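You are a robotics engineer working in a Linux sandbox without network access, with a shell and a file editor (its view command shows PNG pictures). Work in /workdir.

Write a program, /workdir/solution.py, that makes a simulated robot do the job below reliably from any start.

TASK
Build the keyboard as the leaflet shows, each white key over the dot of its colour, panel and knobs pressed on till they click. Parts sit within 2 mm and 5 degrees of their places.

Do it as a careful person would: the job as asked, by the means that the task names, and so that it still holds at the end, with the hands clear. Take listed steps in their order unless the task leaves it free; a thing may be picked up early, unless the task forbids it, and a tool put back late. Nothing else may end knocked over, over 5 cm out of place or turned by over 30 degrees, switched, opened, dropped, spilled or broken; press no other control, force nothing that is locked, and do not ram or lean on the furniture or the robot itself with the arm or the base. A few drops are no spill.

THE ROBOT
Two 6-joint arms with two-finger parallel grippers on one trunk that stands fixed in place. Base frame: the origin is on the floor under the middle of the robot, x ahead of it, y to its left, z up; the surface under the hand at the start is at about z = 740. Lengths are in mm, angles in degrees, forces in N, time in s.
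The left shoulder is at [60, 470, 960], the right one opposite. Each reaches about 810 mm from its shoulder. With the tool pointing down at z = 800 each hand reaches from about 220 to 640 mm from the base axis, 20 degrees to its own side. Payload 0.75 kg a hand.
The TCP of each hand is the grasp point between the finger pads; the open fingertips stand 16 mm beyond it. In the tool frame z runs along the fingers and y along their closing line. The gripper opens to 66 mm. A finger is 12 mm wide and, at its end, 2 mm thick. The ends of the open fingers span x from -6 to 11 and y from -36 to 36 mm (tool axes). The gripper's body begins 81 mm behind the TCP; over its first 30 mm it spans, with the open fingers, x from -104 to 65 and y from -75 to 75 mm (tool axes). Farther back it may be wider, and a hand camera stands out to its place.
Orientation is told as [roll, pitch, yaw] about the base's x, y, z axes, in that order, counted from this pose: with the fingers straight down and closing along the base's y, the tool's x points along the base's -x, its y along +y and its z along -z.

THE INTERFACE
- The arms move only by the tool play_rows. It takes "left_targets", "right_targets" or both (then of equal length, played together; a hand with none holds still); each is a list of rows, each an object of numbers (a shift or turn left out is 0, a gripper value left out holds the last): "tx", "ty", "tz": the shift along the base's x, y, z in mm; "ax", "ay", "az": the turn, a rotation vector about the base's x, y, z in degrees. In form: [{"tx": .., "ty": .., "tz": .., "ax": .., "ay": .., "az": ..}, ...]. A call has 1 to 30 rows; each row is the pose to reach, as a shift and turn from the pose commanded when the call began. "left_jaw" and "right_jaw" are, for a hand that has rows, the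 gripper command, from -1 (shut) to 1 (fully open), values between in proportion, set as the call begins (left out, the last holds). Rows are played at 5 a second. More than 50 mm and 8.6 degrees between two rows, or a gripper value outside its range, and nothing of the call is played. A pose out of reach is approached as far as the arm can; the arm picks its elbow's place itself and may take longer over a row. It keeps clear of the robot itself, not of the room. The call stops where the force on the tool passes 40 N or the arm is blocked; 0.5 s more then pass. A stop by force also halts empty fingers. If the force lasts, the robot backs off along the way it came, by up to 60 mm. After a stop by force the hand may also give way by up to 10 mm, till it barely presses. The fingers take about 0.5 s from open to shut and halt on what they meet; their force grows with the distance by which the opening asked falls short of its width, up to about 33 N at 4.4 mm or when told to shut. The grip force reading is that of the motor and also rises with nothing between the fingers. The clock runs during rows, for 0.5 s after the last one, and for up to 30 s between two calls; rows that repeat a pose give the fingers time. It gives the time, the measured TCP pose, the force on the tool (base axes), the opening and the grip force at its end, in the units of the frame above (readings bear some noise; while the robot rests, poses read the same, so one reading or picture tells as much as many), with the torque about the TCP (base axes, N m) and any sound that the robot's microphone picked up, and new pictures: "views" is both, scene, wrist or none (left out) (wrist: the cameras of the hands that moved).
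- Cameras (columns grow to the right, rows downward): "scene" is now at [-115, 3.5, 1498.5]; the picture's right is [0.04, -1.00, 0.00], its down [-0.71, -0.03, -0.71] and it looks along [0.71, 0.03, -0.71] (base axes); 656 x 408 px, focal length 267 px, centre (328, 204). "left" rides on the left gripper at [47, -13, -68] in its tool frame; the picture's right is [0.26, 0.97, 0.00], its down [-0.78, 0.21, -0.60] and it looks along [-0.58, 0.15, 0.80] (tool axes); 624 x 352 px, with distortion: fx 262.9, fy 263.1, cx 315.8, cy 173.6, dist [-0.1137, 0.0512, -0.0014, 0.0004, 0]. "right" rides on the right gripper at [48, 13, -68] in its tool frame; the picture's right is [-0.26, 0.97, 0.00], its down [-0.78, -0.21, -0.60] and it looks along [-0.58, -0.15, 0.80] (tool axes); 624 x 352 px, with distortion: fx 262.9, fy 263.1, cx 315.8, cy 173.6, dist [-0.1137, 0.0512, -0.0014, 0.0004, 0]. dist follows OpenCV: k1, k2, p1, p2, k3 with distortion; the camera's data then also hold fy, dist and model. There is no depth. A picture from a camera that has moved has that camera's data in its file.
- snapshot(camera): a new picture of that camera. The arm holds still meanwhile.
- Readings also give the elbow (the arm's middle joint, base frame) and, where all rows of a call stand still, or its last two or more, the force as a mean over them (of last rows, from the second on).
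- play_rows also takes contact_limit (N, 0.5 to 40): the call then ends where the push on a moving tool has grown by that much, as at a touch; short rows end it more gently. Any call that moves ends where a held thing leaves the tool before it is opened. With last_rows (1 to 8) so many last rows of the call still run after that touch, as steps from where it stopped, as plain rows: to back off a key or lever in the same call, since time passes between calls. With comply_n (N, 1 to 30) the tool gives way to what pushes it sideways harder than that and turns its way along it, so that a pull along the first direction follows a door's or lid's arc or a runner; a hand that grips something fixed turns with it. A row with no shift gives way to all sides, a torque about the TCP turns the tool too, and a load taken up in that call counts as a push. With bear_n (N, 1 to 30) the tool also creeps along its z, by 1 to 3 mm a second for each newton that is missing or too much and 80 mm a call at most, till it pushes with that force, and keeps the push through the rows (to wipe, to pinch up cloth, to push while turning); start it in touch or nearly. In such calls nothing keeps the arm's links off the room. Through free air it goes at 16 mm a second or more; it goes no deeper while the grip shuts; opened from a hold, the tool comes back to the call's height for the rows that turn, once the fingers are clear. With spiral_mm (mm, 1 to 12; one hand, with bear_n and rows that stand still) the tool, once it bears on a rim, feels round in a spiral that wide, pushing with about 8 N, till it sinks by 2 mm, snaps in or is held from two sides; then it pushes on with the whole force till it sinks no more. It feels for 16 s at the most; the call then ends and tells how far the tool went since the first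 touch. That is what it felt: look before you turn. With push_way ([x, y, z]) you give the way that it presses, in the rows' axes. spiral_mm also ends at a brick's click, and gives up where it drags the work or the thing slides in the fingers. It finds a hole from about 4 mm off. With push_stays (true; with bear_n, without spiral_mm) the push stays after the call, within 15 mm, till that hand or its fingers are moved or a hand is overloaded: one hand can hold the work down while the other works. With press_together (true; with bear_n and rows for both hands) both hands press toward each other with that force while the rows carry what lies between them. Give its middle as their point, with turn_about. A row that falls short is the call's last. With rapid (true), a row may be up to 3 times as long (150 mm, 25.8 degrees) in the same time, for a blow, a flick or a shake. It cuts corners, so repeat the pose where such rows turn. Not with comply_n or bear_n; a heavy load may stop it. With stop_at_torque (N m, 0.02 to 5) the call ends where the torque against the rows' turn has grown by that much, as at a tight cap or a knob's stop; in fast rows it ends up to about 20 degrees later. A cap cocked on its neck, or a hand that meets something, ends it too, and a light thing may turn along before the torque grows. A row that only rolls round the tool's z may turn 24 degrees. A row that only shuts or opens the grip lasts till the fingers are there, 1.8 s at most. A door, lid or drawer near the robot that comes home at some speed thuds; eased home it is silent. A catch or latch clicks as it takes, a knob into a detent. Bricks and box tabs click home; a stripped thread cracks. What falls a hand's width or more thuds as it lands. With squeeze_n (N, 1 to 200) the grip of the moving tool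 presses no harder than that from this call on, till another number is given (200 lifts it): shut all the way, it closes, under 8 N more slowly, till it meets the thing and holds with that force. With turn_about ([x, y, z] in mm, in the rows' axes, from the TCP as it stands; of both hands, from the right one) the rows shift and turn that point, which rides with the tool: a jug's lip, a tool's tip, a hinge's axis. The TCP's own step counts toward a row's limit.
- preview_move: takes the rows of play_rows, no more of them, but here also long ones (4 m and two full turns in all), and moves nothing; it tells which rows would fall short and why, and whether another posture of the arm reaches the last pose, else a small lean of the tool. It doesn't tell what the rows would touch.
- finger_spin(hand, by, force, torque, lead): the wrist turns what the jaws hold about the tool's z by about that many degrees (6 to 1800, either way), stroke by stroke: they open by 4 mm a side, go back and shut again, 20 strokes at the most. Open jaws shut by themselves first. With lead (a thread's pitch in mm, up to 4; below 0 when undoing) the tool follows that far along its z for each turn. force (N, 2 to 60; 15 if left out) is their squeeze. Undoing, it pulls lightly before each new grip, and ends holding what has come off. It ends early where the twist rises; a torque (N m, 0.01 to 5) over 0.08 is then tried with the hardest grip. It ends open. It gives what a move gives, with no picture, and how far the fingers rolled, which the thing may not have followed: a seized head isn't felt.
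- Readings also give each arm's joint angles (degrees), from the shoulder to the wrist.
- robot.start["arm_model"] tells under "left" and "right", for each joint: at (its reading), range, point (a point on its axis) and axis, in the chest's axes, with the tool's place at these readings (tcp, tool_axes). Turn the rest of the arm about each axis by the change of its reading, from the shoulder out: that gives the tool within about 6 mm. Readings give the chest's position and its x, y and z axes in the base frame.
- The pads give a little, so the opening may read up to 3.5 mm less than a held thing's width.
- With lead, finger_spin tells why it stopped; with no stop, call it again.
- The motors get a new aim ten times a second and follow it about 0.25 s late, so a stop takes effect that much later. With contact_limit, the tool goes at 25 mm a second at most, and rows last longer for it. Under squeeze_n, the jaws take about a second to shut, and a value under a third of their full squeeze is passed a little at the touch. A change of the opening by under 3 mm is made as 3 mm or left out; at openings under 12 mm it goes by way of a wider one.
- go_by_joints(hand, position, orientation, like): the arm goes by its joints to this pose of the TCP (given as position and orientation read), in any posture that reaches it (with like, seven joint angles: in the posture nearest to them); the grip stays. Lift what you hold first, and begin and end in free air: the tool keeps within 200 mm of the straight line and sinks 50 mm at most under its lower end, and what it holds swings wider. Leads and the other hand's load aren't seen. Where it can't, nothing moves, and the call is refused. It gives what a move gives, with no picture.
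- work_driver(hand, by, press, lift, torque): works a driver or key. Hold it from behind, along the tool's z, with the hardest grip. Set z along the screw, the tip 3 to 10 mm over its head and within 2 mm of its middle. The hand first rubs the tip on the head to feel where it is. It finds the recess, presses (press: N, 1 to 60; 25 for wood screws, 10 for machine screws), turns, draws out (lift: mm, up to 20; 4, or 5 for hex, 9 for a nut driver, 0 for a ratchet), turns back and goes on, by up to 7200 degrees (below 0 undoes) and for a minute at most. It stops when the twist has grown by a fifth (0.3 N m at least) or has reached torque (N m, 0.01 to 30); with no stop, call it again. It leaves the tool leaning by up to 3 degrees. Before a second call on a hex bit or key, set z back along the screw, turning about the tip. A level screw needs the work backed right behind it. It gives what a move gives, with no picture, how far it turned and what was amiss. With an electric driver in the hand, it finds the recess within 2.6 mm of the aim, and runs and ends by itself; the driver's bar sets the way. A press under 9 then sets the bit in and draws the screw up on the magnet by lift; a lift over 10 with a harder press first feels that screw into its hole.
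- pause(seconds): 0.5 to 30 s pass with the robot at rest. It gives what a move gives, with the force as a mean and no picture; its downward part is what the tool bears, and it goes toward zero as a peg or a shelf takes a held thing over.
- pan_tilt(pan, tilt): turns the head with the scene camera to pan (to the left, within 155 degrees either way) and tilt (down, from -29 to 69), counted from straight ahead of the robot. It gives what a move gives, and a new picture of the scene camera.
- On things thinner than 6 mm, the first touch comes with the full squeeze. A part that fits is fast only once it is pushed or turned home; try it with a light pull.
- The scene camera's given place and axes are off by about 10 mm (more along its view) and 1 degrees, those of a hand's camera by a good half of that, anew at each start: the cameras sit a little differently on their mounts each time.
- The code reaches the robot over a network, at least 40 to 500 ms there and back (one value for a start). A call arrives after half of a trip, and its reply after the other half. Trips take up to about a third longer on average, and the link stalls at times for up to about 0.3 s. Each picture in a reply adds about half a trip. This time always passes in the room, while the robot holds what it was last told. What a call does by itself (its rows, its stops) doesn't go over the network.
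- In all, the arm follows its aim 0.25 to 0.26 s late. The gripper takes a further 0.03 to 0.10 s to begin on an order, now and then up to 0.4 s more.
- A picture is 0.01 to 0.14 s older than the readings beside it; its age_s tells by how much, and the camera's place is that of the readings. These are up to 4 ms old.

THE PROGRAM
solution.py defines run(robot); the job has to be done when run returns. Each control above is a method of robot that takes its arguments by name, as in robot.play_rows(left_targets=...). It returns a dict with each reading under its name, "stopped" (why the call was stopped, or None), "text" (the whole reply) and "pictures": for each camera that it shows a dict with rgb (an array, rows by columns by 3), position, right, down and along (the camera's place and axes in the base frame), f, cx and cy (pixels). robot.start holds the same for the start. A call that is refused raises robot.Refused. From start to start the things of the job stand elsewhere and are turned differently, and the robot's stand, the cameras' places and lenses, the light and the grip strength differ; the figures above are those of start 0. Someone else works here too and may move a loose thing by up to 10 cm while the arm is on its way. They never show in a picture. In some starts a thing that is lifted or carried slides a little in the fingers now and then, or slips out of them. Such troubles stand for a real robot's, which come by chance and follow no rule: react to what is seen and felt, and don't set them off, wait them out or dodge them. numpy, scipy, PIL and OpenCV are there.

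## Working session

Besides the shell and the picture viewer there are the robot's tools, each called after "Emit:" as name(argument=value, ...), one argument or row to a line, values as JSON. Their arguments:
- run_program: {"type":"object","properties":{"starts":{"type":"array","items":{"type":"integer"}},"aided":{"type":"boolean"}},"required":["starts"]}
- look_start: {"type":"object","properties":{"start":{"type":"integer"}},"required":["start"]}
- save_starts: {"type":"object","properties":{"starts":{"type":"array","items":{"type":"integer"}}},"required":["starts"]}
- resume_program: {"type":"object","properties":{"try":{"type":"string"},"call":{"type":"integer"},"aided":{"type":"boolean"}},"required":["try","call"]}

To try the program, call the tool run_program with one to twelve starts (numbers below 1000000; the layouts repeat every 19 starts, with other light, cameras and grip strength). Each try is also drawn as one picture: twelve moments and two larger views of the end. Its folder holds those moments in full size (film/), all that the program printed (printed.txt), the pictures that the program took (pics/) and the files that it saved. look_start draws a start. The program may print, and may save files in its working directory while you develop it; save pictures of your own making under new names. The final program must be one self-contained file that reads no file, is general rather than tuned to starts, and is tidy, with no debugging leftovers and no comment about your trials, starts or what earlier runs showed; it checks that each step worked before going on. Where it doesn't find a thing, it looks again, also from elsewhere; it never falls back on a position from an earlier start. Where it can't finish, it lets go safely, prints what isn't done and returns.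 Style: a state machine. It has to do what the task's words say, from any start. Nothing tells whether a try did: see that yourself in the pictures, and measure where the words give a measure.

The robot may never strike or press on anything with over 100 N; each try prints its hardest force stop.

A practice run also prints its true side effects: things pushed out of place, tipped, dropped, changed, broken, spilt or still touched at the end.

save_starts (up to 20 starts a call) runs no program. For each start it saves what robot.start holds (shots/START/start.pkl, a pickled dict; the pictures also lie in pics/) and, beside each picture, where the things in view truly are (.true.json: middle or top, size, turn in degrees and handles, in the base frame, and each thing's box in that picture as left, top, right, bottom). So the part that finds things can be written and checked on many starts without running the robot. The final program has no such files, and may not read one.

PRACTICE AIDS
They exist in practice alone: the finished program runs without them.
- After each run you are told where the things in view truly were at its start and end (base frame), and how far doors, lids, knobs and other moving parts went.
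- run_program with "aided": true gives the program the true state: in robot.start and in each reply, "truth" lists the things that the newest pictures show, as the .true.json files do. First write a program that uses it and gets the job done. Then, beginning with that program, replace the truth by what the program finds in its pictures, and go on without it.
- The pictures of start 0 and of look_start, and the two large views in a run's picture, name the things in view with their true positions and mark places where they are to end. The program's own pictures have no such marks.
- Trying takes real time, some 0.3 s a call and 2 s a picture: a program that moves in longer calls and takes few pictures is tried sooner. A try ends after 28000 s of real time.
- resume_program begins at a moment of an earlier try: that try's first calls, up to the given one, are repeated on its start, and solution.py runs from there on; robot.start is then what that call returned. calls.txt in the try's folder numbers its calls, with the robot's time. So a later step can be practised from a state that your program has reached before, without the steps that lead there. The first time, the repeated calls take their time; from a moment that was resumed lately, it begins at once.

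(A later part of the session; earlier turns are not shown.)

```bash
cd /workdir; cat src/70_planning.py
```

```text
# ---------------------------------------------------------------- grips and plans

class Step:
    """One part of the leaflet and its place. Heights count from there.

    From `entry` down the part must be in line with its place; at `meet` its holes meet their pins.
    A part that has to click is pressed with the `forces` in turn.
    """

    def __init__(self, name, shape, place, entry, meet, yaws=(0,), forces=()):
        self.name, self.shape, self.entry, self.meet, self.forces = name, shape, entry, meet, forces
        self.slots = np.array([shift(*place) @ turn('z', yaw) for yaw in yaws])


STEPS = [Step('contact strip', STRIP, (73, 0, 0), 24, 8),
         *[Step(f'{colour} key', key, (20, y, RAIL_Z), 17, PIN_Z - RAIL_Z) for colour, key, y in
           zip(('red', 'orange', 'yellow', 'green', 'teal', 'blue', 'purple', 'pink'), WHITE_KEYS, FRONT_PINS)],
         *[Step(f'black key {k + 1}', BLACK_KEY, (44, y, RAIL_Z), 17, PIN_Z - RAIL_Z) for k, y in enumerate(BLACK_PINS)],
         Step('wheel', WHEEL, (33.7, 122.3, 22.5), 26, 9, (0, 180)),
         Step('panel', PANEL, (128, 0, DECK_Z), 24, 20.2, forces=(10, 16, 22, 27, 32)),
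         *[Step(f'knob {k + 1}', KNOB, (128, y, 35.5), 13.5, 11.8, range(0, 360, 15), (6, 11, 16, 22, 28)) for k, y in enumerate(SHAFTS)]]

PRESS_POINTS = {PANEL: [(2, 30), (2, -30)]}


def seating(shape, pose):
    """How far a part with this pose in its slot's frame is off sideways, and how high its highest end stands."""
    reach = np.array([[-0.4], [0.4]]) * (shape.high - shape.low) * longest(shape) * (shape not in SPIN_AXIS)
    moves = apply(pose, shape.middle + reach) - shape.middle - reach
    return norm(moves[:, :2]).max(), moves[:, 2].max()


# Stretches that can be pinched: their axes, the places along x, their extent in y and z.
STRETCHES = {BLACK_KEY: [(SAME, (4, 16, 28, 38), -5.6, 5.6, 0, 26.8), (SAME, (58,), -5.9, 5.9, 0, 15.8)],
             STRIP: [(turn('z', 90), (-70, -45, -22, 0, 22, 45, 70), -6.9, 6.9, 0, 5.9)],
             PANEL: [(turn('z', 90), (-75, -50, -25, 0, 24, 50, 75), -17.3, 36.7, 0, 7.7)],
             KNOB: [(turn('z', yaw), (0,), -9.6, 9.6, 0, 15.6) for yaw in range(0, 180, 15)],
             WHEEL: [(SAME, (0,), -6.7, 6.7, -19.8, 19.8)],
             **{key: [(SAME, (-22, -8, 4), -11, 11, 0, 15.7),
                      (SAME, (26, 39, 52, 66, 80), *key.solids[1].corners[[0, 2], 1], 0, 15.7)] for key in WHITE_KEYS}}
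# Grips that show the part and its pins to the camera: places, camera sides, least, best and greatest lean.
FITTING = {BLACK_KEY: ((28,), (180,), 12, 30, 42), STRIP: ((-22, 0, 22), (0, 180), -15, 5, 30),
           PANEL: ((-75, -25, 0, 24), (0, 180), -15, 22, 42), KNOB: ((0,), (0, 180), 0, 25, 42),
           WHEEL: ((0,), (0, 180), -30, 22, 42), **{key: ((52,), (180,), 22, 32, 42) for key in WHITE_KEYS}}
LEANS = (-40, -30, -15, 0, 12, 22, 28, 33, 38, 42)
SKEWED = 40.0
GRIP = np.dtype([('pose', float, (4, 4)), ('site', float, (4, 4)), ('width', float), ('opening', float),
                 ('cost', float), ('fitting', float)])
# The greatest turns about the upright and about the part's length, for parts that lie too far off for a square grip.
SKEWS = {STRIP: (25, 28), PANEL: (18, 5), KNOB: (0, 25), WHEEL: (25, 15), **{key: (56, 38) for key in (BLACK_KEY, *WHITE_KEYS)}}
STANDS = {STRIP: Shape([box(-32, 32, y - 5, y + 5, -9, -2) for y in (-60, 60)], step=99),
          PANEL: Shape([box(-44, 24, y - 5, y + 5, -9, -2) for y in (-60, 60)], step=99),
          WHEEL: Shape([box(-16, 16, -15, 15, -22, 5)], step=99)}
PINS = Shape([box(x - 1.7, x + 1.7, y - 1.7, y + 1.7, 0, PIN_Z) for x, ys in
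              ((20, FRONT_PINS), (44, BLACK_PINS), (102, REAR_PINS + BLACK_PINS)) for y in ys], step=99)
HAND = hand_points(0)
HAND_SPREADING = hand_points(1) - HAND
HAND_MARGIN = np.clip((8 - HAND[:, 2]) * 0.09, 0, 8)


def hands(tools, widths, which=slice(None)):
    """The points of the hand at many poses and openings."""
    points = HAND[which] + np.reshape(widths, (-1, 1, 1)) * HAND_SPREADING[which]
    return points @ tools[:, :3, :3].transpose(0, 2, 1) + tools[:, None, :3, 3]


def apart(poses, pose):
    return norm((poses - pose)[:, :3].reshape(-1, 12) * np.tile((50, 50, 50, 1), 3))


def hands_clear(pose, width, grip):
    """Whether a second hand can come to a grip and shut, and the first, which holds at this pose and width, can leave."""
    up = grip['site'][:3, 2]
    pairs = [(pose, width, shift(*back * up) @ grip['pose'], grip['opening']) for back in (0, 12, 30)]
    pairs += [(pose @ shift(z=-back), opening, grip['pose'], grip['width']) for back, opening in ((0, width), (0, width + 12), (20, width + 12))]
    for first, first_width, second, second_width in pairs:
        ones, others = apply(inv(second) @ first, hand_points(first_width)), apply(inv(first) @ second, hand_points(second_width))
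        if min(finger_gap(ones, second_width).min(), finger_gap(others, first_width).min()) < 6:
            return False
        if (cKDTree(ones).query(hand_points(second_width))[0] < 4 + 2.5 * HAND_MARGIN).any():
            return False
    return True


def stretch_grips(shape, index, roll, random=None):
    """Ways to pinch a stretch that lies rolled by some angle: the square ones, or skewed ones drawn at random.

    A grip's site has its y across the pinch and its z toward the hand.
    """
    axes, places, *extent = STRETCHES[shape][index]
    fit_places, fit_sides, least, best, greatest = FITTING[shape]
    corners = apply(turn('x', -roll), box(0, 1, *extent).corners)
    (_, y0, z0), (_, y1, z1) = corners.min(0), corners.max(0)
    full, skewed = min(9.5, z1 - z0 - 0.6), random is not None
    if skewed:
        (most_yaw, most_tilt), beyond = SKEWS[shape], 3 * (shape not in SPIN_AXIS)
        x, side, lean, yaw, tilt, depth = random.uniform((places[0] - beyond, 0, -50, -most_yaw, -most_tilt, min(5, full)),
                                                         (places[-1] + beyond, 360, 50, most_yaw, most_tilt, full),
                                                         (12000 // len(STRETCHES[shape]), 6)).T
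        side = side // 180 * 180
    else:
        x, side, lean, yaw, tilt, depth = np.array(list(itertools.product(places, (0, 180), LEANS, [0], [0], [full]))).T
    fitting = np.isin(x, fit_places) & np.isin(side, fit_sides) & (least <= lean) & (lean <= greatest) & (roll == 0)
    depth = np.where(fitting & (shape in WHITE_KEYS), 5.8 if shape is WHITE_KEYS[-1] else 6.5, depth)
    grips = np.zeros(len(x), GRIP)
    site, pose = np.tile(SAME, (2, len(x), 1, 1))
    site[:, 0, 3], site[:, 1, 3], site[:, 2, 3] = x, (y0 + y1) / 2, z1 - depth / 2
    pose[:, :3, :3] = Rotation.from_euler('XZY', np.c_[tilt, yaw + side, lean + 180], degrees=True).as_matrix()
    pose[:, 2, 3] = 4.85 * np.abs(pose[:, 2, 0]) - depth / 2
    grips['site'] = axes @ turn('x', roll) @ site
    grips['pose'] = grips['site'] @ pose @ shift(*np.negative(TIP))
    grips['width'] = y1 - y0
    slant = 14 * np.abs(pose[:, 0, 1]) + 6 * np.abs(pose[:, 2, 1])
    grips['opening'] = np.minimum((y1 - y0 + slant) / np.abs(pose[:, 1, 1]) + 13, OPEN)
    off_balance = np.abs(x - apply(inv(axes), shape.middle)[0] + 8 * (shape in WHITE_KEYS) + 4 * (shape is BLACK_KEY)) / 45
    grips['cost'] = off_balance + np.abs(lean - 12) / 70 + SKEWED * skewed + np.hypot(yaw, tilt) / 9 + (full - depth) / 2
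    grips['fitting'] = np.where(fitting, off_balance + np.abs(lean - best) / 30, np.inf)
    return grips


def straddling(shape, grips):
    """Those grips whose open fingers are clear of the part."""
    return grips[[shape.depth(hands(grip['pose'][None], grip['opening'] - 2, HAND[:, 2] > -8)).max() < -0.5 for grip in grips]]


@functools.cache
def square_grips(shape, index, roll):
    return straddling(shape, stretch_grips(shape, index, roll))


def upward(shape, pose):
    """The stretches and their rolls that face up in this pose."""
    ways = {(index, roll): (pose @ stretch[0] @ turn('x', roll))[2, 2]
            for index, stretch in enumerate(STRETCHES[shape]) for roll in (0, 90, 180, -90)}
    return [way for way in ways if ways[way] > max(ways.values()) - 0.05]


def grips_from_above(shape, pose):
    return np.concatenate([square_grips(shape, *way) for way in upward(shape, pose)])


class Relief:
    """The heights of all that stands on the table, save one thing, in the case's frame."""

    def __init__(self, bench, but=None):
        self.into = shift(300, 750) @ inv(bench.mat)
        self.heights = np.full((1500, 700), -99, np.float32)
        loose = [thing for thing in bench.things if thing is not but]
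        stands = bench.stands + [(STANDS[thing.shape], thing.pose) for thing in bench.things if thing.on_stand]
        for items, margin in (([(shape, bench.case) for shape in (CASE, PINS, *bench.fitted)], 0),
                              ([(thing.shape, thing.pose) for thing in loose] + stands, 2)):
            layer = np.full_like(self.heights, -99)
            solids = [apply(self.into @ pose, solid.corners) for shape, pose in items for solid in shape.solids]
            for corners in sorted(solids, key=lambda corners: corners[:, 2].max()):
                fill_hull(layer, corners[:, :2], float(corners[:, 2].max() + margin))
            self.heights = np.maximum(self.heights, cv2.dilate(layer, np.ones((2 * margin + 1,) * 2)))
        self.heights[:, 545:] = np.maximum(self.heights[:, 545:], 1.7 * np.arange(155) - 20)

    def room(self, points, floor=-99.0):
        """How far points lie above what is under them."""
        points = apply(self.into, points)
        column, row = (np.clip(np.round(points[..., k]), 0, size).astype(int) for k, size in ((0, 699), (1, 1499)))
        return points[..., 2] - np.maximum(self.heights[row, column], floor)

    def cost(self, arm, tools, widths, floor):
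        """The strain of each pose; infinite where it is out of reach or the hand touches something as it opens or shuts."""
        costs = arm.strain(tools)
        for width in widths:
            index = np.flatnonzero(np.isfinite(costs))
            for part in np.array_split(index, len(index) // 500 + 1):
                room = self.room(hands(tools[part], np.broadcast_to(width, len(tools))[part]), floor)
                costs[part] += np.where(room.min(1) > 0, 0.25 * (HAND_MARGIN - room).max(1).clip(0), np.inf)
        return costs


STAGES = np.array([shift(x, y, MAT_LEVEL) @ turn('z', yaw) for x in range(-90, 190, 22)
                   for y in range(-310, 370, 28) for yaw in range(-180, 180, 15)])
RANDOM_TURNS = np.array([frame((0, 0, 0), axes) for axes in Rotation.random(700, random_state=0).as_matrix()])


class Planner:
    """Finds how a thing gets to its place: at once, by way of a spot on the mat, or through the other hand."""

    def __init__(self, arms, bench, step, thing):
        self.arms, self.bench, self.step, self.thing, self.shape = arms, bench, step, thing, thing.shape
        self.relief = Relief(bench, thing)
        self.upright = grips_from_above(self.shape, SAME)
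        self.spots = self.favourite = self.tool = None

    def placings(self, arm, poses, widths, slots, engaged=3.4):
        """For each grip: the cost of fitting the part with it, the slot, and the lowest height at which it can let go.

        By then the pins must be in by the depth `engaged`.
        """
        best = np.full((len(poses), 3), np.inf)
        for height in np.arange(1.5, max(self.step.meet - engaged, 2), 0.5):
            for k, slot in enumerate(slots):
                tools = self.bench.case @ slot @ shift(z=height) @ poses
                costs = self.relief.cost(arm, tools, (widths, np.minimum(widths + 7, OPEN)), MAT_LEVEL) + height / 10 + 0.3 * (k > 0)
                better = costs < best[:, 0]
                best[better] = np.c_[costs, np.full((len(poses), 2), (k, height))][better]
            if np.isfinite(best[:, 0]).all() or self.shape is KNOB:
                break
        return best

    def placing(self, arm, slots):
        """The same for the part as the arm holds it."""
        return self.placings(arm, inv(arm.load.held)[None], np.array([arm.load.width]), slots, 2.2)[0]

    def shunned(self, arm, grips):
        """What it costs that grips resemble some which have failed."""
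        return sum(1.5 * np.exp(-apart(grips['pose'], pose) / 15) for other, pose in self.bench.failed if other is arm)

    def fitting(self):
        """Each arm with the grips in which it can fit the part, and their costs."""
        found = []
        for arm in self.arms:
            grips = self.upright[np.isfinite(self.upright['fitting'])]
            grips['cost'] = grips['fitting'] + self.placings(arm, grips['pose'], grips['width'], self.step.slots)[:, 0]
            grips['cost'] += self.shunned(arm, grips)
            found.append((arm, grips[np.isfinite(grips['cost'])]))
        return found

    def picks(self, arm, grips):
        """Those grips in which the arm can take the thing where it lies, the cheapest first."""
        floor = min(apply(inv(self.bench.case) @ self.thing.pose, self.shape.corners)[:, 2].min(), MAT_LEVEL) + 0.5
        narrow = grips[grips['opening'] < OPEN]
        narrow['opening'] -= 5
        narrow['cost'] += 0.7
        grips = np.concatenate([grips, narrow])
        tools = self.thing.pose @ grips['pose']
        grips['cost'] += self.relief.cost(arm, tools, (grips['opening'], grips['width']), floor) + self.shunned(arm, grips)
        if self.favourite is not None:
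            grips['cost'] += np.minimum(apart(tools, self.tool) / 40, 1) if arm is self.favourite else 2
        return straddling(self.shape, np.sort(grips[np.isfinite(grips['cost'])], order='cost')[:400])

    def skewed_picks(self):
        picks, random = [np.zeros(0, GRIP)] * 2, np.random.default_rng(0)
        for _ in range(25):
            grips = np.concatenate([stretch_grips(self.shape, *way, random) for way in upward(self.shape, self.thing.pose)])
            picks = [np.concatenate([old, self.picks(arm, grips[np.isfinite(arm.strain(self.thing.pose @ grips['pose']))])])
                     for arm, old in zip(self.arms, picks)]
            if sum(map(len, picks)) > 100:
                break
        return [np.sort(grips, order='cost') for grips in picks]

    def free_spots(self, axes):
        """Poses with these axes in which the part lies on the mat, well clear of everything."""
        rest = resting(self.shape, axes, 0, 0, 0)
        low, high = (f(apply(rest, self.shape.corners), 0) + margin for f, margin in ((np.min, -9), (np.max, 9)))
        outline = np.array([(x, y, 0) for x in np.linspace(low[0], high[0], int((high - low)[0] / 12) + 2)
                            for y in np.linspace(low[1], high[1], int((high - low)[1] / 12) + 2)])
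        points = outline @ STAGES[:, :3, :3].transpose(0, 2, 1) + STAGES[:, None, :3, 3]
        on_mat = ((points[..., :2] > (-122, -350)) & (points[..., :2] < (220, 395))).all((1, 2))
        free = self.relief.room(apply(self.bench.mat, points[on_mat])).min(1) > 0
        return self.bench.mat @ STAGES[on_mat][free] @ rest

    def good_spots(self):
        """Spots from which the upright part can go straight to its place, and the costs of that."""
        if self.spots is None:
            spots = self.free_spots(SAME)[::24 if self.shape is KNOB else 1]
            spots = spots[spots[:, 1, 1] > 0.1] if self.shape is STRIP else spots
            costs = np.full(len(spots), np.inf)
            for arm, grips in self.fitting:
                for grip in np.sort(grips, order='cost')[::len(grips) // 8 + 1]:
                    costs = np.minimum(costs, grip['cost'] + self.relief.cost(
                        arm, spots @ grip['pose'], [grip['opening'] + 6], MAT_LEVEL))
            slot = apply(self.bench.case, self.step.slots[0, :3, 3])
            costs += norm(spots[:, :3, 3] - slot) / 400
            self.spots = spots[np.isfinite(costs)], costs[np.isfinite(costs)]
        return self.spots

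    def staging(self, arm, pose, width, spots, costs):
        """The cost and the spot for laying the part down from this grip."""
        costs = costs + arm.strain(spots @ pose) + np.abs(arm.solve(spots @ pose) - arm.solve(self.thing.pose @ pose)).max(1) / 250
        order = np.argsort(costs)[:min(np.isfinite(costs).sum(), 60)]
        order = order[np.isfinite(self.relief.cost(arm, spots[order] @ pose, [min(width + 12, OPEN)], MAT_LEVEL - 4))]
        return (costs[order[0]], spots[order[0]]) if len(order) else (np.inf, None)

    def hand_over(self, giver, pose, width):
        """The cost, the part's pose and the other hand's grip for passing the part on from this grip."""
        taker, best = self.arms[1 - self.arms.index(giver)], (np.inf, None, None)
        grips = self.upright[(self.upright['pose'][:, :3, 2] @ pose[:3, 2] < 0.3) & (self.upright['cost'] < 1.6)]
        grips = grips[[hands_clear(pose, width, grip) for grip in grips]]
        grips['cost'] += self.shunned(taker, grips)
        poses = np.concatenate([shift(x, y, TRAVEL_Z + 55) @ RANDOM_TURNS @ shift(*-self.shape.middle)
                                for x, y in ((330, -60), (330, 60), (400, 0))])

        def comfort(arm, tools):
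            return arm.strain(tools, 30) + 2 * np.clip(tools[:, 2, 2] + 0.5, 0, None) + np.where(arm.sign * tools[:, 1, 2] > 0.2, 0, np.inf)

        giving = comfort(giver, poses @ pose)
        poses, giving = poses[np.isfinite(giving)], giving[np.isfinite(giving)]
        for grip in np.sort(grips, order='cost')[:12 * bool(len(poses))]:
            costs = giving + comfort(taker, poses @ grip['pose']) + grip['cost']
            k = np.argmin(costs)
            if costs[k] < best[0] and np.isfinite(self.staging(taker, grip['pose'], grip['width'], *self.any_spots(SAME))[0]):
                best = costs[k], poses[k], grip
        return best

    def any_spots(self, axes):
        """All free spots, those in the open and near the middle first."""
        spots = self.free_spots(axes)[::5]
        crowd = [-self.relief.room(apply(spot, np.c_[circle(*self.shape.middle[:2], 70, 16), np.zeros(16)]), MAT_LEVEL).clip(-20, 0).mean()
                 for spot in spots]
        return spots, np.array(crowd) / 5 + np.abs(spots[:, 1, 3]) / 300

    def first_grip(self, favourite=None, tool=None):
        """The cost, the arm and the grip with which to take the thing up. An arm that is at a pose already is favoured."""
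        self.favourite, self.tool, level = favourite, tool, self.thing.pose[2, 2] > 0.7
        offers = []
        if level and self.thing.sure:
            offers = [(picks[0]['cost'], arm, picks[0]) for arm, grips in self.fitting for picks in [self.picks(arm, grips)] if len(picks)]
        direct = min(offers, key=lambda offer: offer[0], default=(np.inf, None, None))
        if direct[0] < 4 + (favourite is not None):
            return direct
        picks = [self.picks(arm, grips_from_above(self.shape, self.thing.pose)) for arm in self.arms]
        ways = [(30, lambda arm, grip: 5 + self.staging(arm, grip['pose'], grip['width'], *self.good_spots())[0])] * int(level)
        ways += [(6, lambda arm, grip: 15 + self.hand_over(arm, grip['pose'], grip['width'])[0])]
        if not any(map(len, picks)):
            picks, ways = self.skewed_picks(), []
        for count, way in ways + [(1, lambda arm, grip: 25)]:
            offers = [(grip['cost'] + way(arm, grip), arm, grip) for arm, grips in zip(self.arms, picks)
                      for grip in [*grips[:count], *grips[count::len(grips) // count + 1]]]
            best = min([direct, *offers], key=lambda offer: offer[0])
            if np.isfinite(best[0]):
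                break
        return best
```

```bash
cd /workdir; sed -n 1,270p src/80_builder.py
```

```text
# ---------------------------------------------------------------- the state machine

LOOK_AXES = np.array([turn('z', yaw) @ turn('x', roll) @ hand_axes(0, lean) for yaw in range(-180, 180, 15)
                      for roll in (-26, -13, 0, 13, 26) for lean in (-15, 0, 13, 27, 42)])
CASE_SIGHTS = ((-150, 40, 210), (-90, 10, 190), (0, -10, 190), (-30, 20, 230), (-120, 45, 150), (150, 40, 170))
SURVEY = [(-75, 0), (-50, -165), (-50, -290), (-30, -410), (130, -410), (130, -290), (140, -165), (190, 10),
          (150, 215), (130, 335), (120, 460), (-50, 460), (-50, 335), (-60, 200)]
PECKS = [(0, 0), (0, 0), (0.8, 0), (-0.8, 0), (0, 0.6), (0, -0.6), (1.6, 0), (-1.6, 0)]
# How far a part may sit from where it was pinched: along, across and in depth, then turned about these.
PLAY = {STRIP: (2, 0.2, 1.1, 0.1, 0.6, 0.8), WHEEL: (2, 0.2, 0.1, 0.1, 0.06, 0.8), KNOB: (2, 0.2, 0.6, 0.3, 0.45, 0.8)}


class Load:
    """A part in the fingers. `held` is its pose in the tool's frame."""

    def __init__(self, thing, grip, tool):
        self.shape, self.sure, self.site, self.width = thing.shape, thing.sure, grip['site'], grip['width']
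        self.origin = thing.pose
        self.fits, self.skewed = np.isfinite(grip['fitting']) and grip['cost'] < SKEWED, grip['cost'] >= SKEWED
        self.about_site = (STRIP_CLOSE_UP if self.shape is STRIP else self.shape).moved(inv(self.site))
        seen = inv(tool) @ thing.pose @ self.site
        square = Rotation.align_vectors([(0, np.sign(seen[1, 1]), 0)], [seen[:3, 1]])[0].as_matrix()
        self.guesses = [frame(seen[:3, 3] * (1, 0, 1), square @ seen[:3, :3])] + [seen @ shift(y=-seen[1, 3] * seen[1, 1])] * int(self.skewed)
        self.held = self.guesses[0] @ inv(self.site)

    def measure(self, view, tool):
        """Finds how the part sits in the fingers, whether as it was taken or slid. Tells how sure that is."""
        sights = [(view, self.about_site, ())]
        firm = np.array((6, 1.5, 2, 1, 4, 2.5) if self.skewed else PLAY.get(self.shape, (2, 0.2, 0.6, 0.3, 1.5, 0.8)))
        loose = np.maximum(firm, (8, 0, 2.5, 0, 2.5 if self.shape is KNOB else 8, 0))
        best = max((best_fit(sights, tool @ guess, firm, firm * 0.6, 6) for guess in self.guesses), key=lambda fit: fit.merit)
        if best.share < 0.75 or best.ends < 0.6:
            latest = best_fit(sights, tool @ self.held @ self.site, firm, firm * 0.6, 4)
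            slid = best_fit(sights, tool @ self.guesses[0], loose, loose * 0.6, 16)
            best = max(((best, 1), (latest, 0.92), (slid, 0.83 * (slid.share > 0.45))), key=lambda pair: pair[0].merit * pair[1])[0]
        self.fit = best
        if best.share > 0.35:
            self.held = inv(tool) @ best.pose @ inv(self.site)
        return best.share


class Builder:
    """Each state does one thing, checks it, and returns the state that follows."""

    def __init__(self, robot):
        self.robot, self.steps = robot, list(STEPS)
        self.arms = [Arm(robot, side) for side in ('left', 'right')]
        self.arm, self.random = self.arms[1], np.random.default_rng(0)
        self.bench = self.case = self.slot = self.thing = self.grip = self.plan = self.search = self.views = None
        self.tries = self.pecks = self.presses = self.stops = self.clicks = 0
        self.placed = False

    def run(self):
        state = self.calibrate
        while state is not None:
            try:
                state = state()
            except (Blocked, self.robot.Refused) as trouble:
                print('stopped:', trouble)
                self.stops += 1
                state = self.back_off if self.stops < 8 else self.give_up if self.stops < 12 else None

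    @property
    def step(self):
        return self.steps[0]

    @property
    def clicked(self):
        return sum(arm.clicks for arm in self.arms) > self.clicks

    def use(self, arm):
        self.arms[1 - self.arms.index(arm)].park()
        self.arm = arm

    def look(self, target, distance, slant=5.0, along=None, arm=None, near=None, whim=0.0):
        """A view of a point from about that far and that slant, and across a given line."""
        relief, offers = Relief(self.bench), []
        for other in self.arms if arm is None else [arm]:
            tools, rays = other.looking(target, distance, LOOK_AXES)
            costs = relief.cost(other, tools, [OPEN], 35) + np.abs(np.degrees(np.arccos(-rays[:, 2])) - slant) / 12
            costs += np.abs(other.solve(tools) - (other.joints if near is None else near)).max(1) / 100 + 0.5 * (other is not self.arm)
            costs += whim * self.random.random(len(costs))
            if along is not None:
                costs += 2 * np.abs(tools[:, :3, 1] @ along) + 3 * np.abs(rays @ along)
            offers.append((costs.min(), other, tools[costs.argmin()]))
        cost, arm, tool = min(offers, key=lambda offer: offer[0])
        if np.isinf(cost):
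            return self.look(target, distance + 40, slant, along) if distance < 450 else self.arm.view()
        self.use(arm)
        arm.travel(tool, width=OPEN, rest=2, views='wrist')
        return arm.view()

    # -------- getting ready

    def calibrate(self):
        """Finds the case, and from it and the fingers how the cameras and joints really stand."""
        for arm in self.arms:
            arm.park()
        for pan, tilt in ((0, 48), (-20, 42), (20, 42), (0, 35)):
            picture = self.robot.pan_tilt(pan=pan, tilt=tilt)['pictures']['scene']
            case = spot_case(View(picture, frame(picture['position'], np.c_[picture['right'], picture['down'], picture['along']])))
            if case is not None:
                break
        else:
            return self.give_up
        calibration = Calibration(self.arms, case)
        for arm in self.arms:
            self.use(arm)
            if not (self.find_mount(arm, case[0, 3] + 64) and self.sight_case(arm, calibration) >= 4):
                return self.give_up
        self.bench = Bench(calibration.case)
        return self.survey

    def find_mount(self, arm, x):
        for y in (330, 200, 420):
            spot = np.array([x, -y * arm.sign, MAT_Z])
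            axes = hand_axes(heading(spot - arm.shoulder) - 90 * arm.sign, 10)
            arm.travel(arm.looking(spot, 230, axes)[0], width=OPEN, views='wrist')
            views = [arm.view()]
            for width in (42, 22):
                arm.grip(width, 3, views='wrist')
                views.append(arm.view())
            if fit_mount(arm, views):
                return True
        return False

    def sight_case(self, arm, calibration):
        """Looks at the case from several postures. Tells in how many it was found."""
        count = 0
        for k, (yaw, lean, distance) in enumerate(CASE_SIGHTS * 2):
            if k >= len(CASE_SIGHTS) <= count + 1:
                break
            middle = apply(calibration.case, (64, 23, 15))
            way = heading(middle - arm.shoulder)
            tools = np.array([arm.looking(middle, distance + 40 * (k >= len(CASE_SIGHTS)), turn('z', way) @ turn('y', -back)
                                          @ hand_axes(yaw * arm.sign, lean))[0] for back in range(0, 50, 4)])
            tools = tools[arm.strain(tools, 20) < 1]
            if len(tools):
                arm.travel(tools[0], width=OPEN, rest=2, views='wrist')
                view = arm.view()
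                fit = fit_case_from_afar(view, calibration.case)
                if fit.share > 0.45:
                    calibration.add(arm, view, fit)
                    calibration.solve()
                    count += 1
        return count

    def survey(self):
        for x, y in SURVEY:
            self.bench.observe(self.look(apply(self.bench.mat, (x, y, 0)), 320))
        return self.next_step

    # -------- finding and taking a part

    def next_step(self):
        self.thing, self.search, self.placed, self.bench.failed = None, None, False, []
        self.tries = self.stops = 0
        return self.choose if self.steps else self.finish

    def candidates(self):
        things = [thing for thing in self.bench.things if thing.shape is self.step.shape and thing.sure]
        return things or [thing for thing in self.bench.things if not thing.sure and self.step.shape in WHITE_KEYS]

    def choose(self):
        """Picks the part and the arm. Of like parts, one that lies awkwardly goes first, while the case is still low."""
        self.tries += 1
        if self.tries > 16:
            return self.give_up
        offers = [(*Planner(self.arms, self.bench, self.step, thing).first_grip(), thing) for thing in self.candidates()]
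        offers = [offer for offer in offers if np.isfinite(offer[0])]
        if not offers:
            return self.find
        _, arm, self.grip, self.thing = min(offers, key=lambda offer: (
            offer[0] - 100 * (offer[0] > SKEWED) - 5 * offer[3].rank + 0.4 * (offer[1] is not self.arm)))
        self.use(arm)
        return self.inspect

    def places_to_search(self):
        for _ in range(2):
            if self.thing is not None:
                yield from [(self.thing.middle, 300)] * 2
            yield from [(thing.middle, 200) for thing in self.candidates()]
            yield from [(place, 200) for place in self.bench.odd_places()]
            yield from [(apply(self.bench.mat, (*self.random.normal(point, 25), 0)), 280) for point in SURVEY]

    def find(self):
        """Looks again: where the part was, at patches that nothing explains, then everywhere."""
        self.search = self.search or self.places_to_search()
        for place, distance in self.search:
            self.bench.observe(self.look(place, distance, 15, whim=2))
            if self.candidates():
                return self.choose
        return self.give_up

    def inspect(self):
        """Looks at the part from the side, then from just above the grip, and measures it in both views."""
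        arm, thing = self.arm, self.thing
        along = None if thing.shape is KNOB else (thing.pose @ self.grip['site'])[:3, 0]
        side = self.look(thing.middle, max(170, 1.25 * norm(thing.shape.high - thing.shape.low)), 24, along, arm,
                         arm.solve(thing.pose @ self.grip['pose']), whim=0.3 * (self.tries - 1))
        self.bench.observe(side)
        thing = min(self.candidates(), key=lambda other: norm(other.middle - self.thing.middle), default=None)
        if thing is None or norm(thing.middle - self.thing.middle) > 15 or not self.replan(thing):
            return self.choose
        relief = Relief(self.bench)
        tools = np.array([shift(z=rise) for rise in (28, 40, 55, 70)]) @ thing.pose @ self.grip['pose']
        hover = tools[np.argmin(relief.cost(arm, tools, [OPEN], MAT_LEVEL).clip(0, 9) + np.arange(4) * 0.7)]
        arm.travel(hover, rest=2, views='wrist')
        above = arm.view()
        if not self.bench.measure(thing, side, above):
            if self.bench.holds(thing):
                self.bench.things.remove(thing)
            self.bench.observe(above)
            return self.choose
        planned = thing.pose @ self.grip['pose']
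        if not self.replan(thing):
            return self.choose
        if norm(untwist(inv(planned) @ thing.pose @ self.grip['pose'])[3:]) > 12:
            arm.travel(shift(z=30) @ thing.pose @ self.grip['pose'], width=self.grip['opening'])
        return self.pick

    def replan(self, thing):
        """Plans the grip anew for a thing that was seen better. Tells whether it is still this arm's job."""
        cost, arm, self.grip = Planner(self.arms, self.bench, self.step, thing).first_grip(self.arm, self.thing.pose @ self.grip['pose'])
        self.thing = thing
        return arm is self.arm and np.isfinite(cost)

    def close_on(self, arm, thing, grip):
        """Sinks onto a thing and shuts the fingers. Tells whether they hold it."""
        up = (thing.pose @ grip['site'])[:3, 2]
        start = shift(*11 * up) @ thing.pose @ grip['pose']
        arm.poise(start, -up, width=grip['opening'])
        arm.sink(start, 11, -up)
        load = Load(thing, grip, arm.tool)
        arm.grip(0, 5)
        if grip['width'] - 5 < arm.width < grip['width'] + (8 if load.skewed else 3):
            arm.load = load
        else:
            arm.grip(grip['opening'], 3)
        return arm.load is not None

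    def pick(self):
        arm, thing = self.arm, self.thing
        if self.close_on(arm, thing, self.grip):
            self.bench.take(thing)
        else:
            self.bench.failed.append((arm, self.grip['pose']))
        arm.line(shift(*32 * (thing.pose @ self.grip['site'])[:3, 2]) @ arm.tool, 8.0, learn=0, rest=2,
                 views='wrist' if arm.load else 'none')
        if arm.load is None:
            return self.choose
        arm.load.measure(arm.view(), arm.tool)
        return self.carry

    # -------- with a part in the fingers

    def planner(self):
        load = self.arm.load
        return Planner(self.arms, self.bench, self.step, Thing(load.shape, self.arm.tool @ load.held, 1, load.sure))

    def carry(self):
        """Decides where the part goes from this grip: to its place, to a better spot, or to the other hand."""
        arm, load = self.arm, self.arm.load
        if not arm.holding:
            return self.lost
        planner, grip = self.planner(), inv(load.held)
        if load.fits and load.sure and load.shape is self.step.shape:
            cost, slot, _ = planner.placing(arm, self.step.slots)
            if np.isfinite(cost):
                self.slot = self.step.slots[int(slot)]
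```

```bash
cd /workdir; sed -n 270,520p src/80_builder.py
```

```text
                self.slot = self.step.slots[int(slot)]
                return self.approach
            self.bench.failed.append((arm, grip))
        self.plan = planner.staging(arm, grip, load.width, *planner.good_spots())[1]
        if self.plan is not None:
            return self.stage
        upright = load.site[2, 2] > 0.7
        if not upright or not load.skewed:
            cost, *self.plan = planner.hand_over(arm, grip, load.width)
            if np.isfinite(cost):
                return self.hand_over
        self.plan = self.any_spot()
        return self.stage

    def any_spot(self):
        """Some place to lay the part down: a free spot on the mat, or else where it came from."""
        arm, load, planner = self.arm, self.arm.load, self.planner()
        spot = planner.staging(arm, inv(load.held), load.width, *planner.any_spots(inv(frame((0, 0, 0), load.site[:3, :3]))))[1]
        return load.origin if spot is None else spot

    def stage(self):
        """Lays the part on the mat, to be taken again."""
        arm, load = self.arm, self.arm.load
        above = shift(z=4) @ self.plan @ inv(load.held)
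        arm.poise(above, lead=arm.route(shift(z=20) @ above))
        if not arm.holding:
            return self.lost
        arm.sink(above, 4)
        self.let_go(arm, 12)
        self.thing = Thing(load.shape, self.plan, 0.75, load.sure, 200)
        self.bench.things.append(self.thing)
        arm.line(shift(z=30) @ arm.tool, learn=0)
        return self.choose

    def let_go(self, arm, gap):
        arm.grip(min(arm.load.width + gap, OPEN), 3)
        arm.load = None

    def hand_over(self):
        giver, taker = self.arm, self.arms[1 - self.arms.index(self.arm)]
        load, (pose, grip) = giver.load, self.plan
        giver.travel(pose @ inv(load.held), rest=2, views='wrist')
        if not giver.holding:
            return self.lost
        load.measure(giver.view(), giver.tool)
        pose = giver.tool @ load.held
        ready = shift(*35 * (pose @ grip['site'])[:3, 2]) @ pose @ grip['pose']
        afar = ready @ shift(z=-70) if np.isfinite(taker.strain(ready @ shift(z=-70), 0)) else ready
        taker.follow(taker.route(afar) + taker.straight(afar, ready, 15.0), rest=2, width=OPEN * 0.7, views='wrist')
        view = taker.view()
        giver.mask_fingers(view)
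        fit = best_fit([(view, load.shape, ())], pose, (3, 3, 3, 2, 2, 2), (2, 2, 2, 1, 1, 1), 10)
        if not self.close_on(taker, Thing(load.shape, fit.pose if fit.share > 0.4 else pose, 1, load.sure, square=False), grip):
            taker.line(ready)
            taker.line(afar)
            taker.park()
            self.bench.failed.append((taker, grip['pose']))
            self.tries += 2
            return self.carry if self.tries < 16 else self.give_up
        self.let_go(giver, 12)
        giver.line(giver.tool @ shift(z=-70))
        self.use(taker)
        taker.load.origin = load.origin
        taker.grip(0, 1, views='wrist')
        taker.load.fits = False
        taker.load.measure(taker.view(), taker.tool)
        return self.carry

    def lost(self):
        """The part has left the fingers: it is looked for under the hand and along the way."""
        self.thing = Thing(self.arm.load.shape, shift(*self.arm.tool[:2, 3], MAT_Z), 0)
        self.arm.load, self.search = None, None
        return self.find

    # -------- fitting a part

    def goal(self, height, aside=(0, 0)):
        """The tool's pose with the part over its slot, moved level by `aside` along and across the fingers."""
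        tool = self.case @ self.slot @ shift(z=height) @ inv(self.arm.load.held)
        across = tool[:3, 1]
        return shift(*aside[0] * np.cross(across, DOWNWARD) + aside[1] * across) @ tool

    def find_case(self, view, others):
        """Measures the case in a close view, and notes it if it has been moved. Tells whether it was found."""
        case = self.bench.fit_case(view, self.case, others)
        if case is not None:
            self.case = case
            if norm(apply(case, CASE_BASE.corners)[:, :2] - apply(self.bench.case, CASE_BASE.corners)[:, :2]).max() > 4:
                self.bench.move_case(case)
        return case is not None

    def sight(self):
        """Measures the held part and the case in one picture. Tells whether the case was found."""
        arm, view = self.arm, self.arm.view()
        arm.load.measure(view, arm.tool)
        return self.find_case(view, [(arm.load.shape, arm.tool @ arm.load.held)])

    def approach(self):
        arm, self.case = self.arm, self.bench.case
        self.pecks, self.presses, self.clicks = 0, 0, sum(arm.clicks for arm in self.arms)
        arm.travel(self.goal(self.step.entry + 10), rest=2, views='wrist')
        if not arm.holding:
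            return self.lost
        return self.peck if self.sight() else self.relocate

    def relocate(self):
        """The case isn't where it was: it is looked for from higher up."""
        arm = self.arm
        self.tries += 2
        arm.line(shift(z=60) @ arm.tool, rest=2, views='wrist')
        view = arm.view()
        view.free[view.paint(np.zeros_like(view.free), arm.load.shape, arm.tool @ arm.load.held) > 0] = 0
        fit = fit_case_from_afar(view, self.bench.case)
        if fit.share > 0.35 and norm(untwist(inv(self.bench.case) @ fit.pose)) > 4:
            self.bench.move_case(fit.pose)
        else:
            self.bench.failed.append((arm, inv(arm.load.held)))
            arm.load.fits = False
        return self.carry

    def peck(self):
        """Lowers the part a little way onto its pins; the depth that it reaches tells whether they went in."""
        arm, step, load = self.arm, self.step, self.arm.load
        cost, _, release = self.planner().placing(arm, [self.slot])
        if np.isinf(cost) or self.pecks == len(PECKS):
            self.bench.failed.append((arm, inv(load.held)))
            load.fits = False
            return self.carry
        goal, probe = self.goal(step.entry, PECKS[self.pecks]), max(release, step.meet - 4.5)
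        arm.poise(goal)
        lag = arm.sink(goal, step.entry - probe, views='wrist')
        self.pecks += 1
        if not arm.holding:
            return self.lost
        self.sight()
        aside, rise = seating(step.shape, inv(self.case @ self.slot) @ arm.tool @ load.held)
        if lag < 2.5 and rise < (probe + step.meet) / 2 + 0.3 and aside < 2.5:
            arm.deepen(max(min(rise, probe + lag) - release, 0))
            return self.release
        arm.line(shift(z=step.entry - min(rise, probe + lag) + 10) @ arm.tool, 6.0, learn=0)
        return self.peck

    def release(self):
        arm = self.arm
        self.let_go(arm, 7)
        self.placed = True
        arm.line(shift(z=32) @ arm.tool, 8.0, learn=0)
        return self.press if self.step.forces and not self.clicked else self.check

    def bear(self, arm, forces):
        """Presses harder and harder till something clicks, steering against any drift, then eases off."""
        start = arm.tool
        try:
            for force in forces:
                drift = apply(arm.tool, TIP) - apply(start, TIP)
                if self.clicked or norm(drift[:2]) > 5:
                    break
                arm.press(shift(*-drift[:2]) @ start, force)
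        except Blocked:
            pass
        arm.press(arm.tool, 0)

    def press(self):
        """Presses the part home with the shut fingertips."""
        step, slot = self.step, self.case @ self.slot
        points = PRESS_POINTS.get(step.shape, [step.shape.middle[:2]])
        point = apply(slot, (*points[self.presses % len(points)], step.shape.high[2]))
        self.presses += 1
        leans = np.array([hand_axes(yaw, lean) for yaw in range(0, 360, 15) for lean in range(0, 43, 7)])
        tools, relief = shift(*point) @ leans @ shift(0.6, 0, -TIP[2]), Relief(self.bench)
        costs = [relief.cost(arm, shift(z=1) @ tools, [0], MAT_LEVEL) + 4 * (1 + tools[:, 2, 2]) + (arm is not self.arm)
                 + np.abs(arm.solve(tools) - arm.joints).max(1) / 150 + arm.solve(tools)[:, 1].clip(58) / 4 for arm in self.arms]
        which, k = np.unravel_index(np.argmin(costs), np.shape(costs))
        arm, above = self.arms[which], shift(z=step.meet) @ tools[k]
        self.use(arm)
        arm.poise(above, lead=arm.route(shift(z=20) @ above), width=0)
        arm.sink(above, step.meet)
        self.bear(arm, step.forces or (4,))
        arm.line(shift(z=30) @ arm.tool, 8.0, learn=0)
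        return self.press if step.forces and not self.clicked and self.presses % 3 else self.check

    def check(self):
        """Looks whether the part sits in its place: from where the hand is, and in doubt from other sides."""
        step, self.views = self.step, []
        self.arm.grip(OPEN, 3, views='wrist')
        for attempt in range(3):
            view = self.arm.view() if not attempt else self.look(
                apply(self.case @ self.slot, step.shape.middle), 150, 35, self.case[:3, :3] @ longest(step.shape), whim=1.5)
            self.views.append(view)
            if self.find_case(view, [(step.shape, self.case @ self.slot)]):
                seated = self.bench.seated(view, step.shape, self.slot, self.case)
                if (self.clicked or seated and attempt) if step.forces else seated:
                    return self.done
        return self.done if step.forces and self.clicked else self.mend

    def done(self):
        self.bench.install(self.step.shape, self.slot)
        print(self.steps.pop(0).name, 'is in its place')
        return self.next_step

    def mend(self):
        """A part that stands high on its pins is pressed down; one that lies astray is taken up again."""
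        step, slot = self.step, self.case @ self.slot
        sights = [(view, step.shape, self.bench.surroundings(self.case)) for view in self.views]
        spread = freedom(step.shape, self.slot, 5, 8, 8, 5)
        fit = best_fit(sights, shift(z=step.meet / 2) @ slot, spread, spread * 0.6, 30, (8, 5, 4, 3))
        aside, rise = seating(step.shape, inv(slot) @ fit.pose)
        if fit.share > 0.35 and aside < 2.5:
            if self.presses < (6 if step.forces else 1):
                return self.press
            if rise < (6 if step.forces else 2):
                return self.done
        self.placed, self.search = False, None
        self.thing = Thing(step.shape, fit.pose, fit.share)
        self.bench.things += [self.thing] * int(fit.share > 0.35)
        return self.choose

    # -------- ending

    def back_off(self):
        """After a stop: up and away from whatever was met."""
        arm = self.arm
        if self.bench is None:
            return self.calibrate
        if arm.load is not None and not arm.holding:
            return self.lost
        if self.grip is not None:
            self.bench.failed.append((arm, self.grip['pose']))
        arm.line(arm.lifted(arm.tool), learn=0)
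        if self.placed:
            return self.check
        if arm.load is not None:
            return self.carry
        return self.choose if self.steps else self.finish

    def give_up(self):
        print('not done:', ', '.join(step.name for step in self.steps))
        if self.arm.holding:
            self.plan = self.any_spot()
            self.stage()
        return self.finish

    def finish(self):
        for arm in sorted(self.arms, key=lambda arm: arm is not self.arm):
            arm.park()


def run(robot):
    Builder(robot).run()
```

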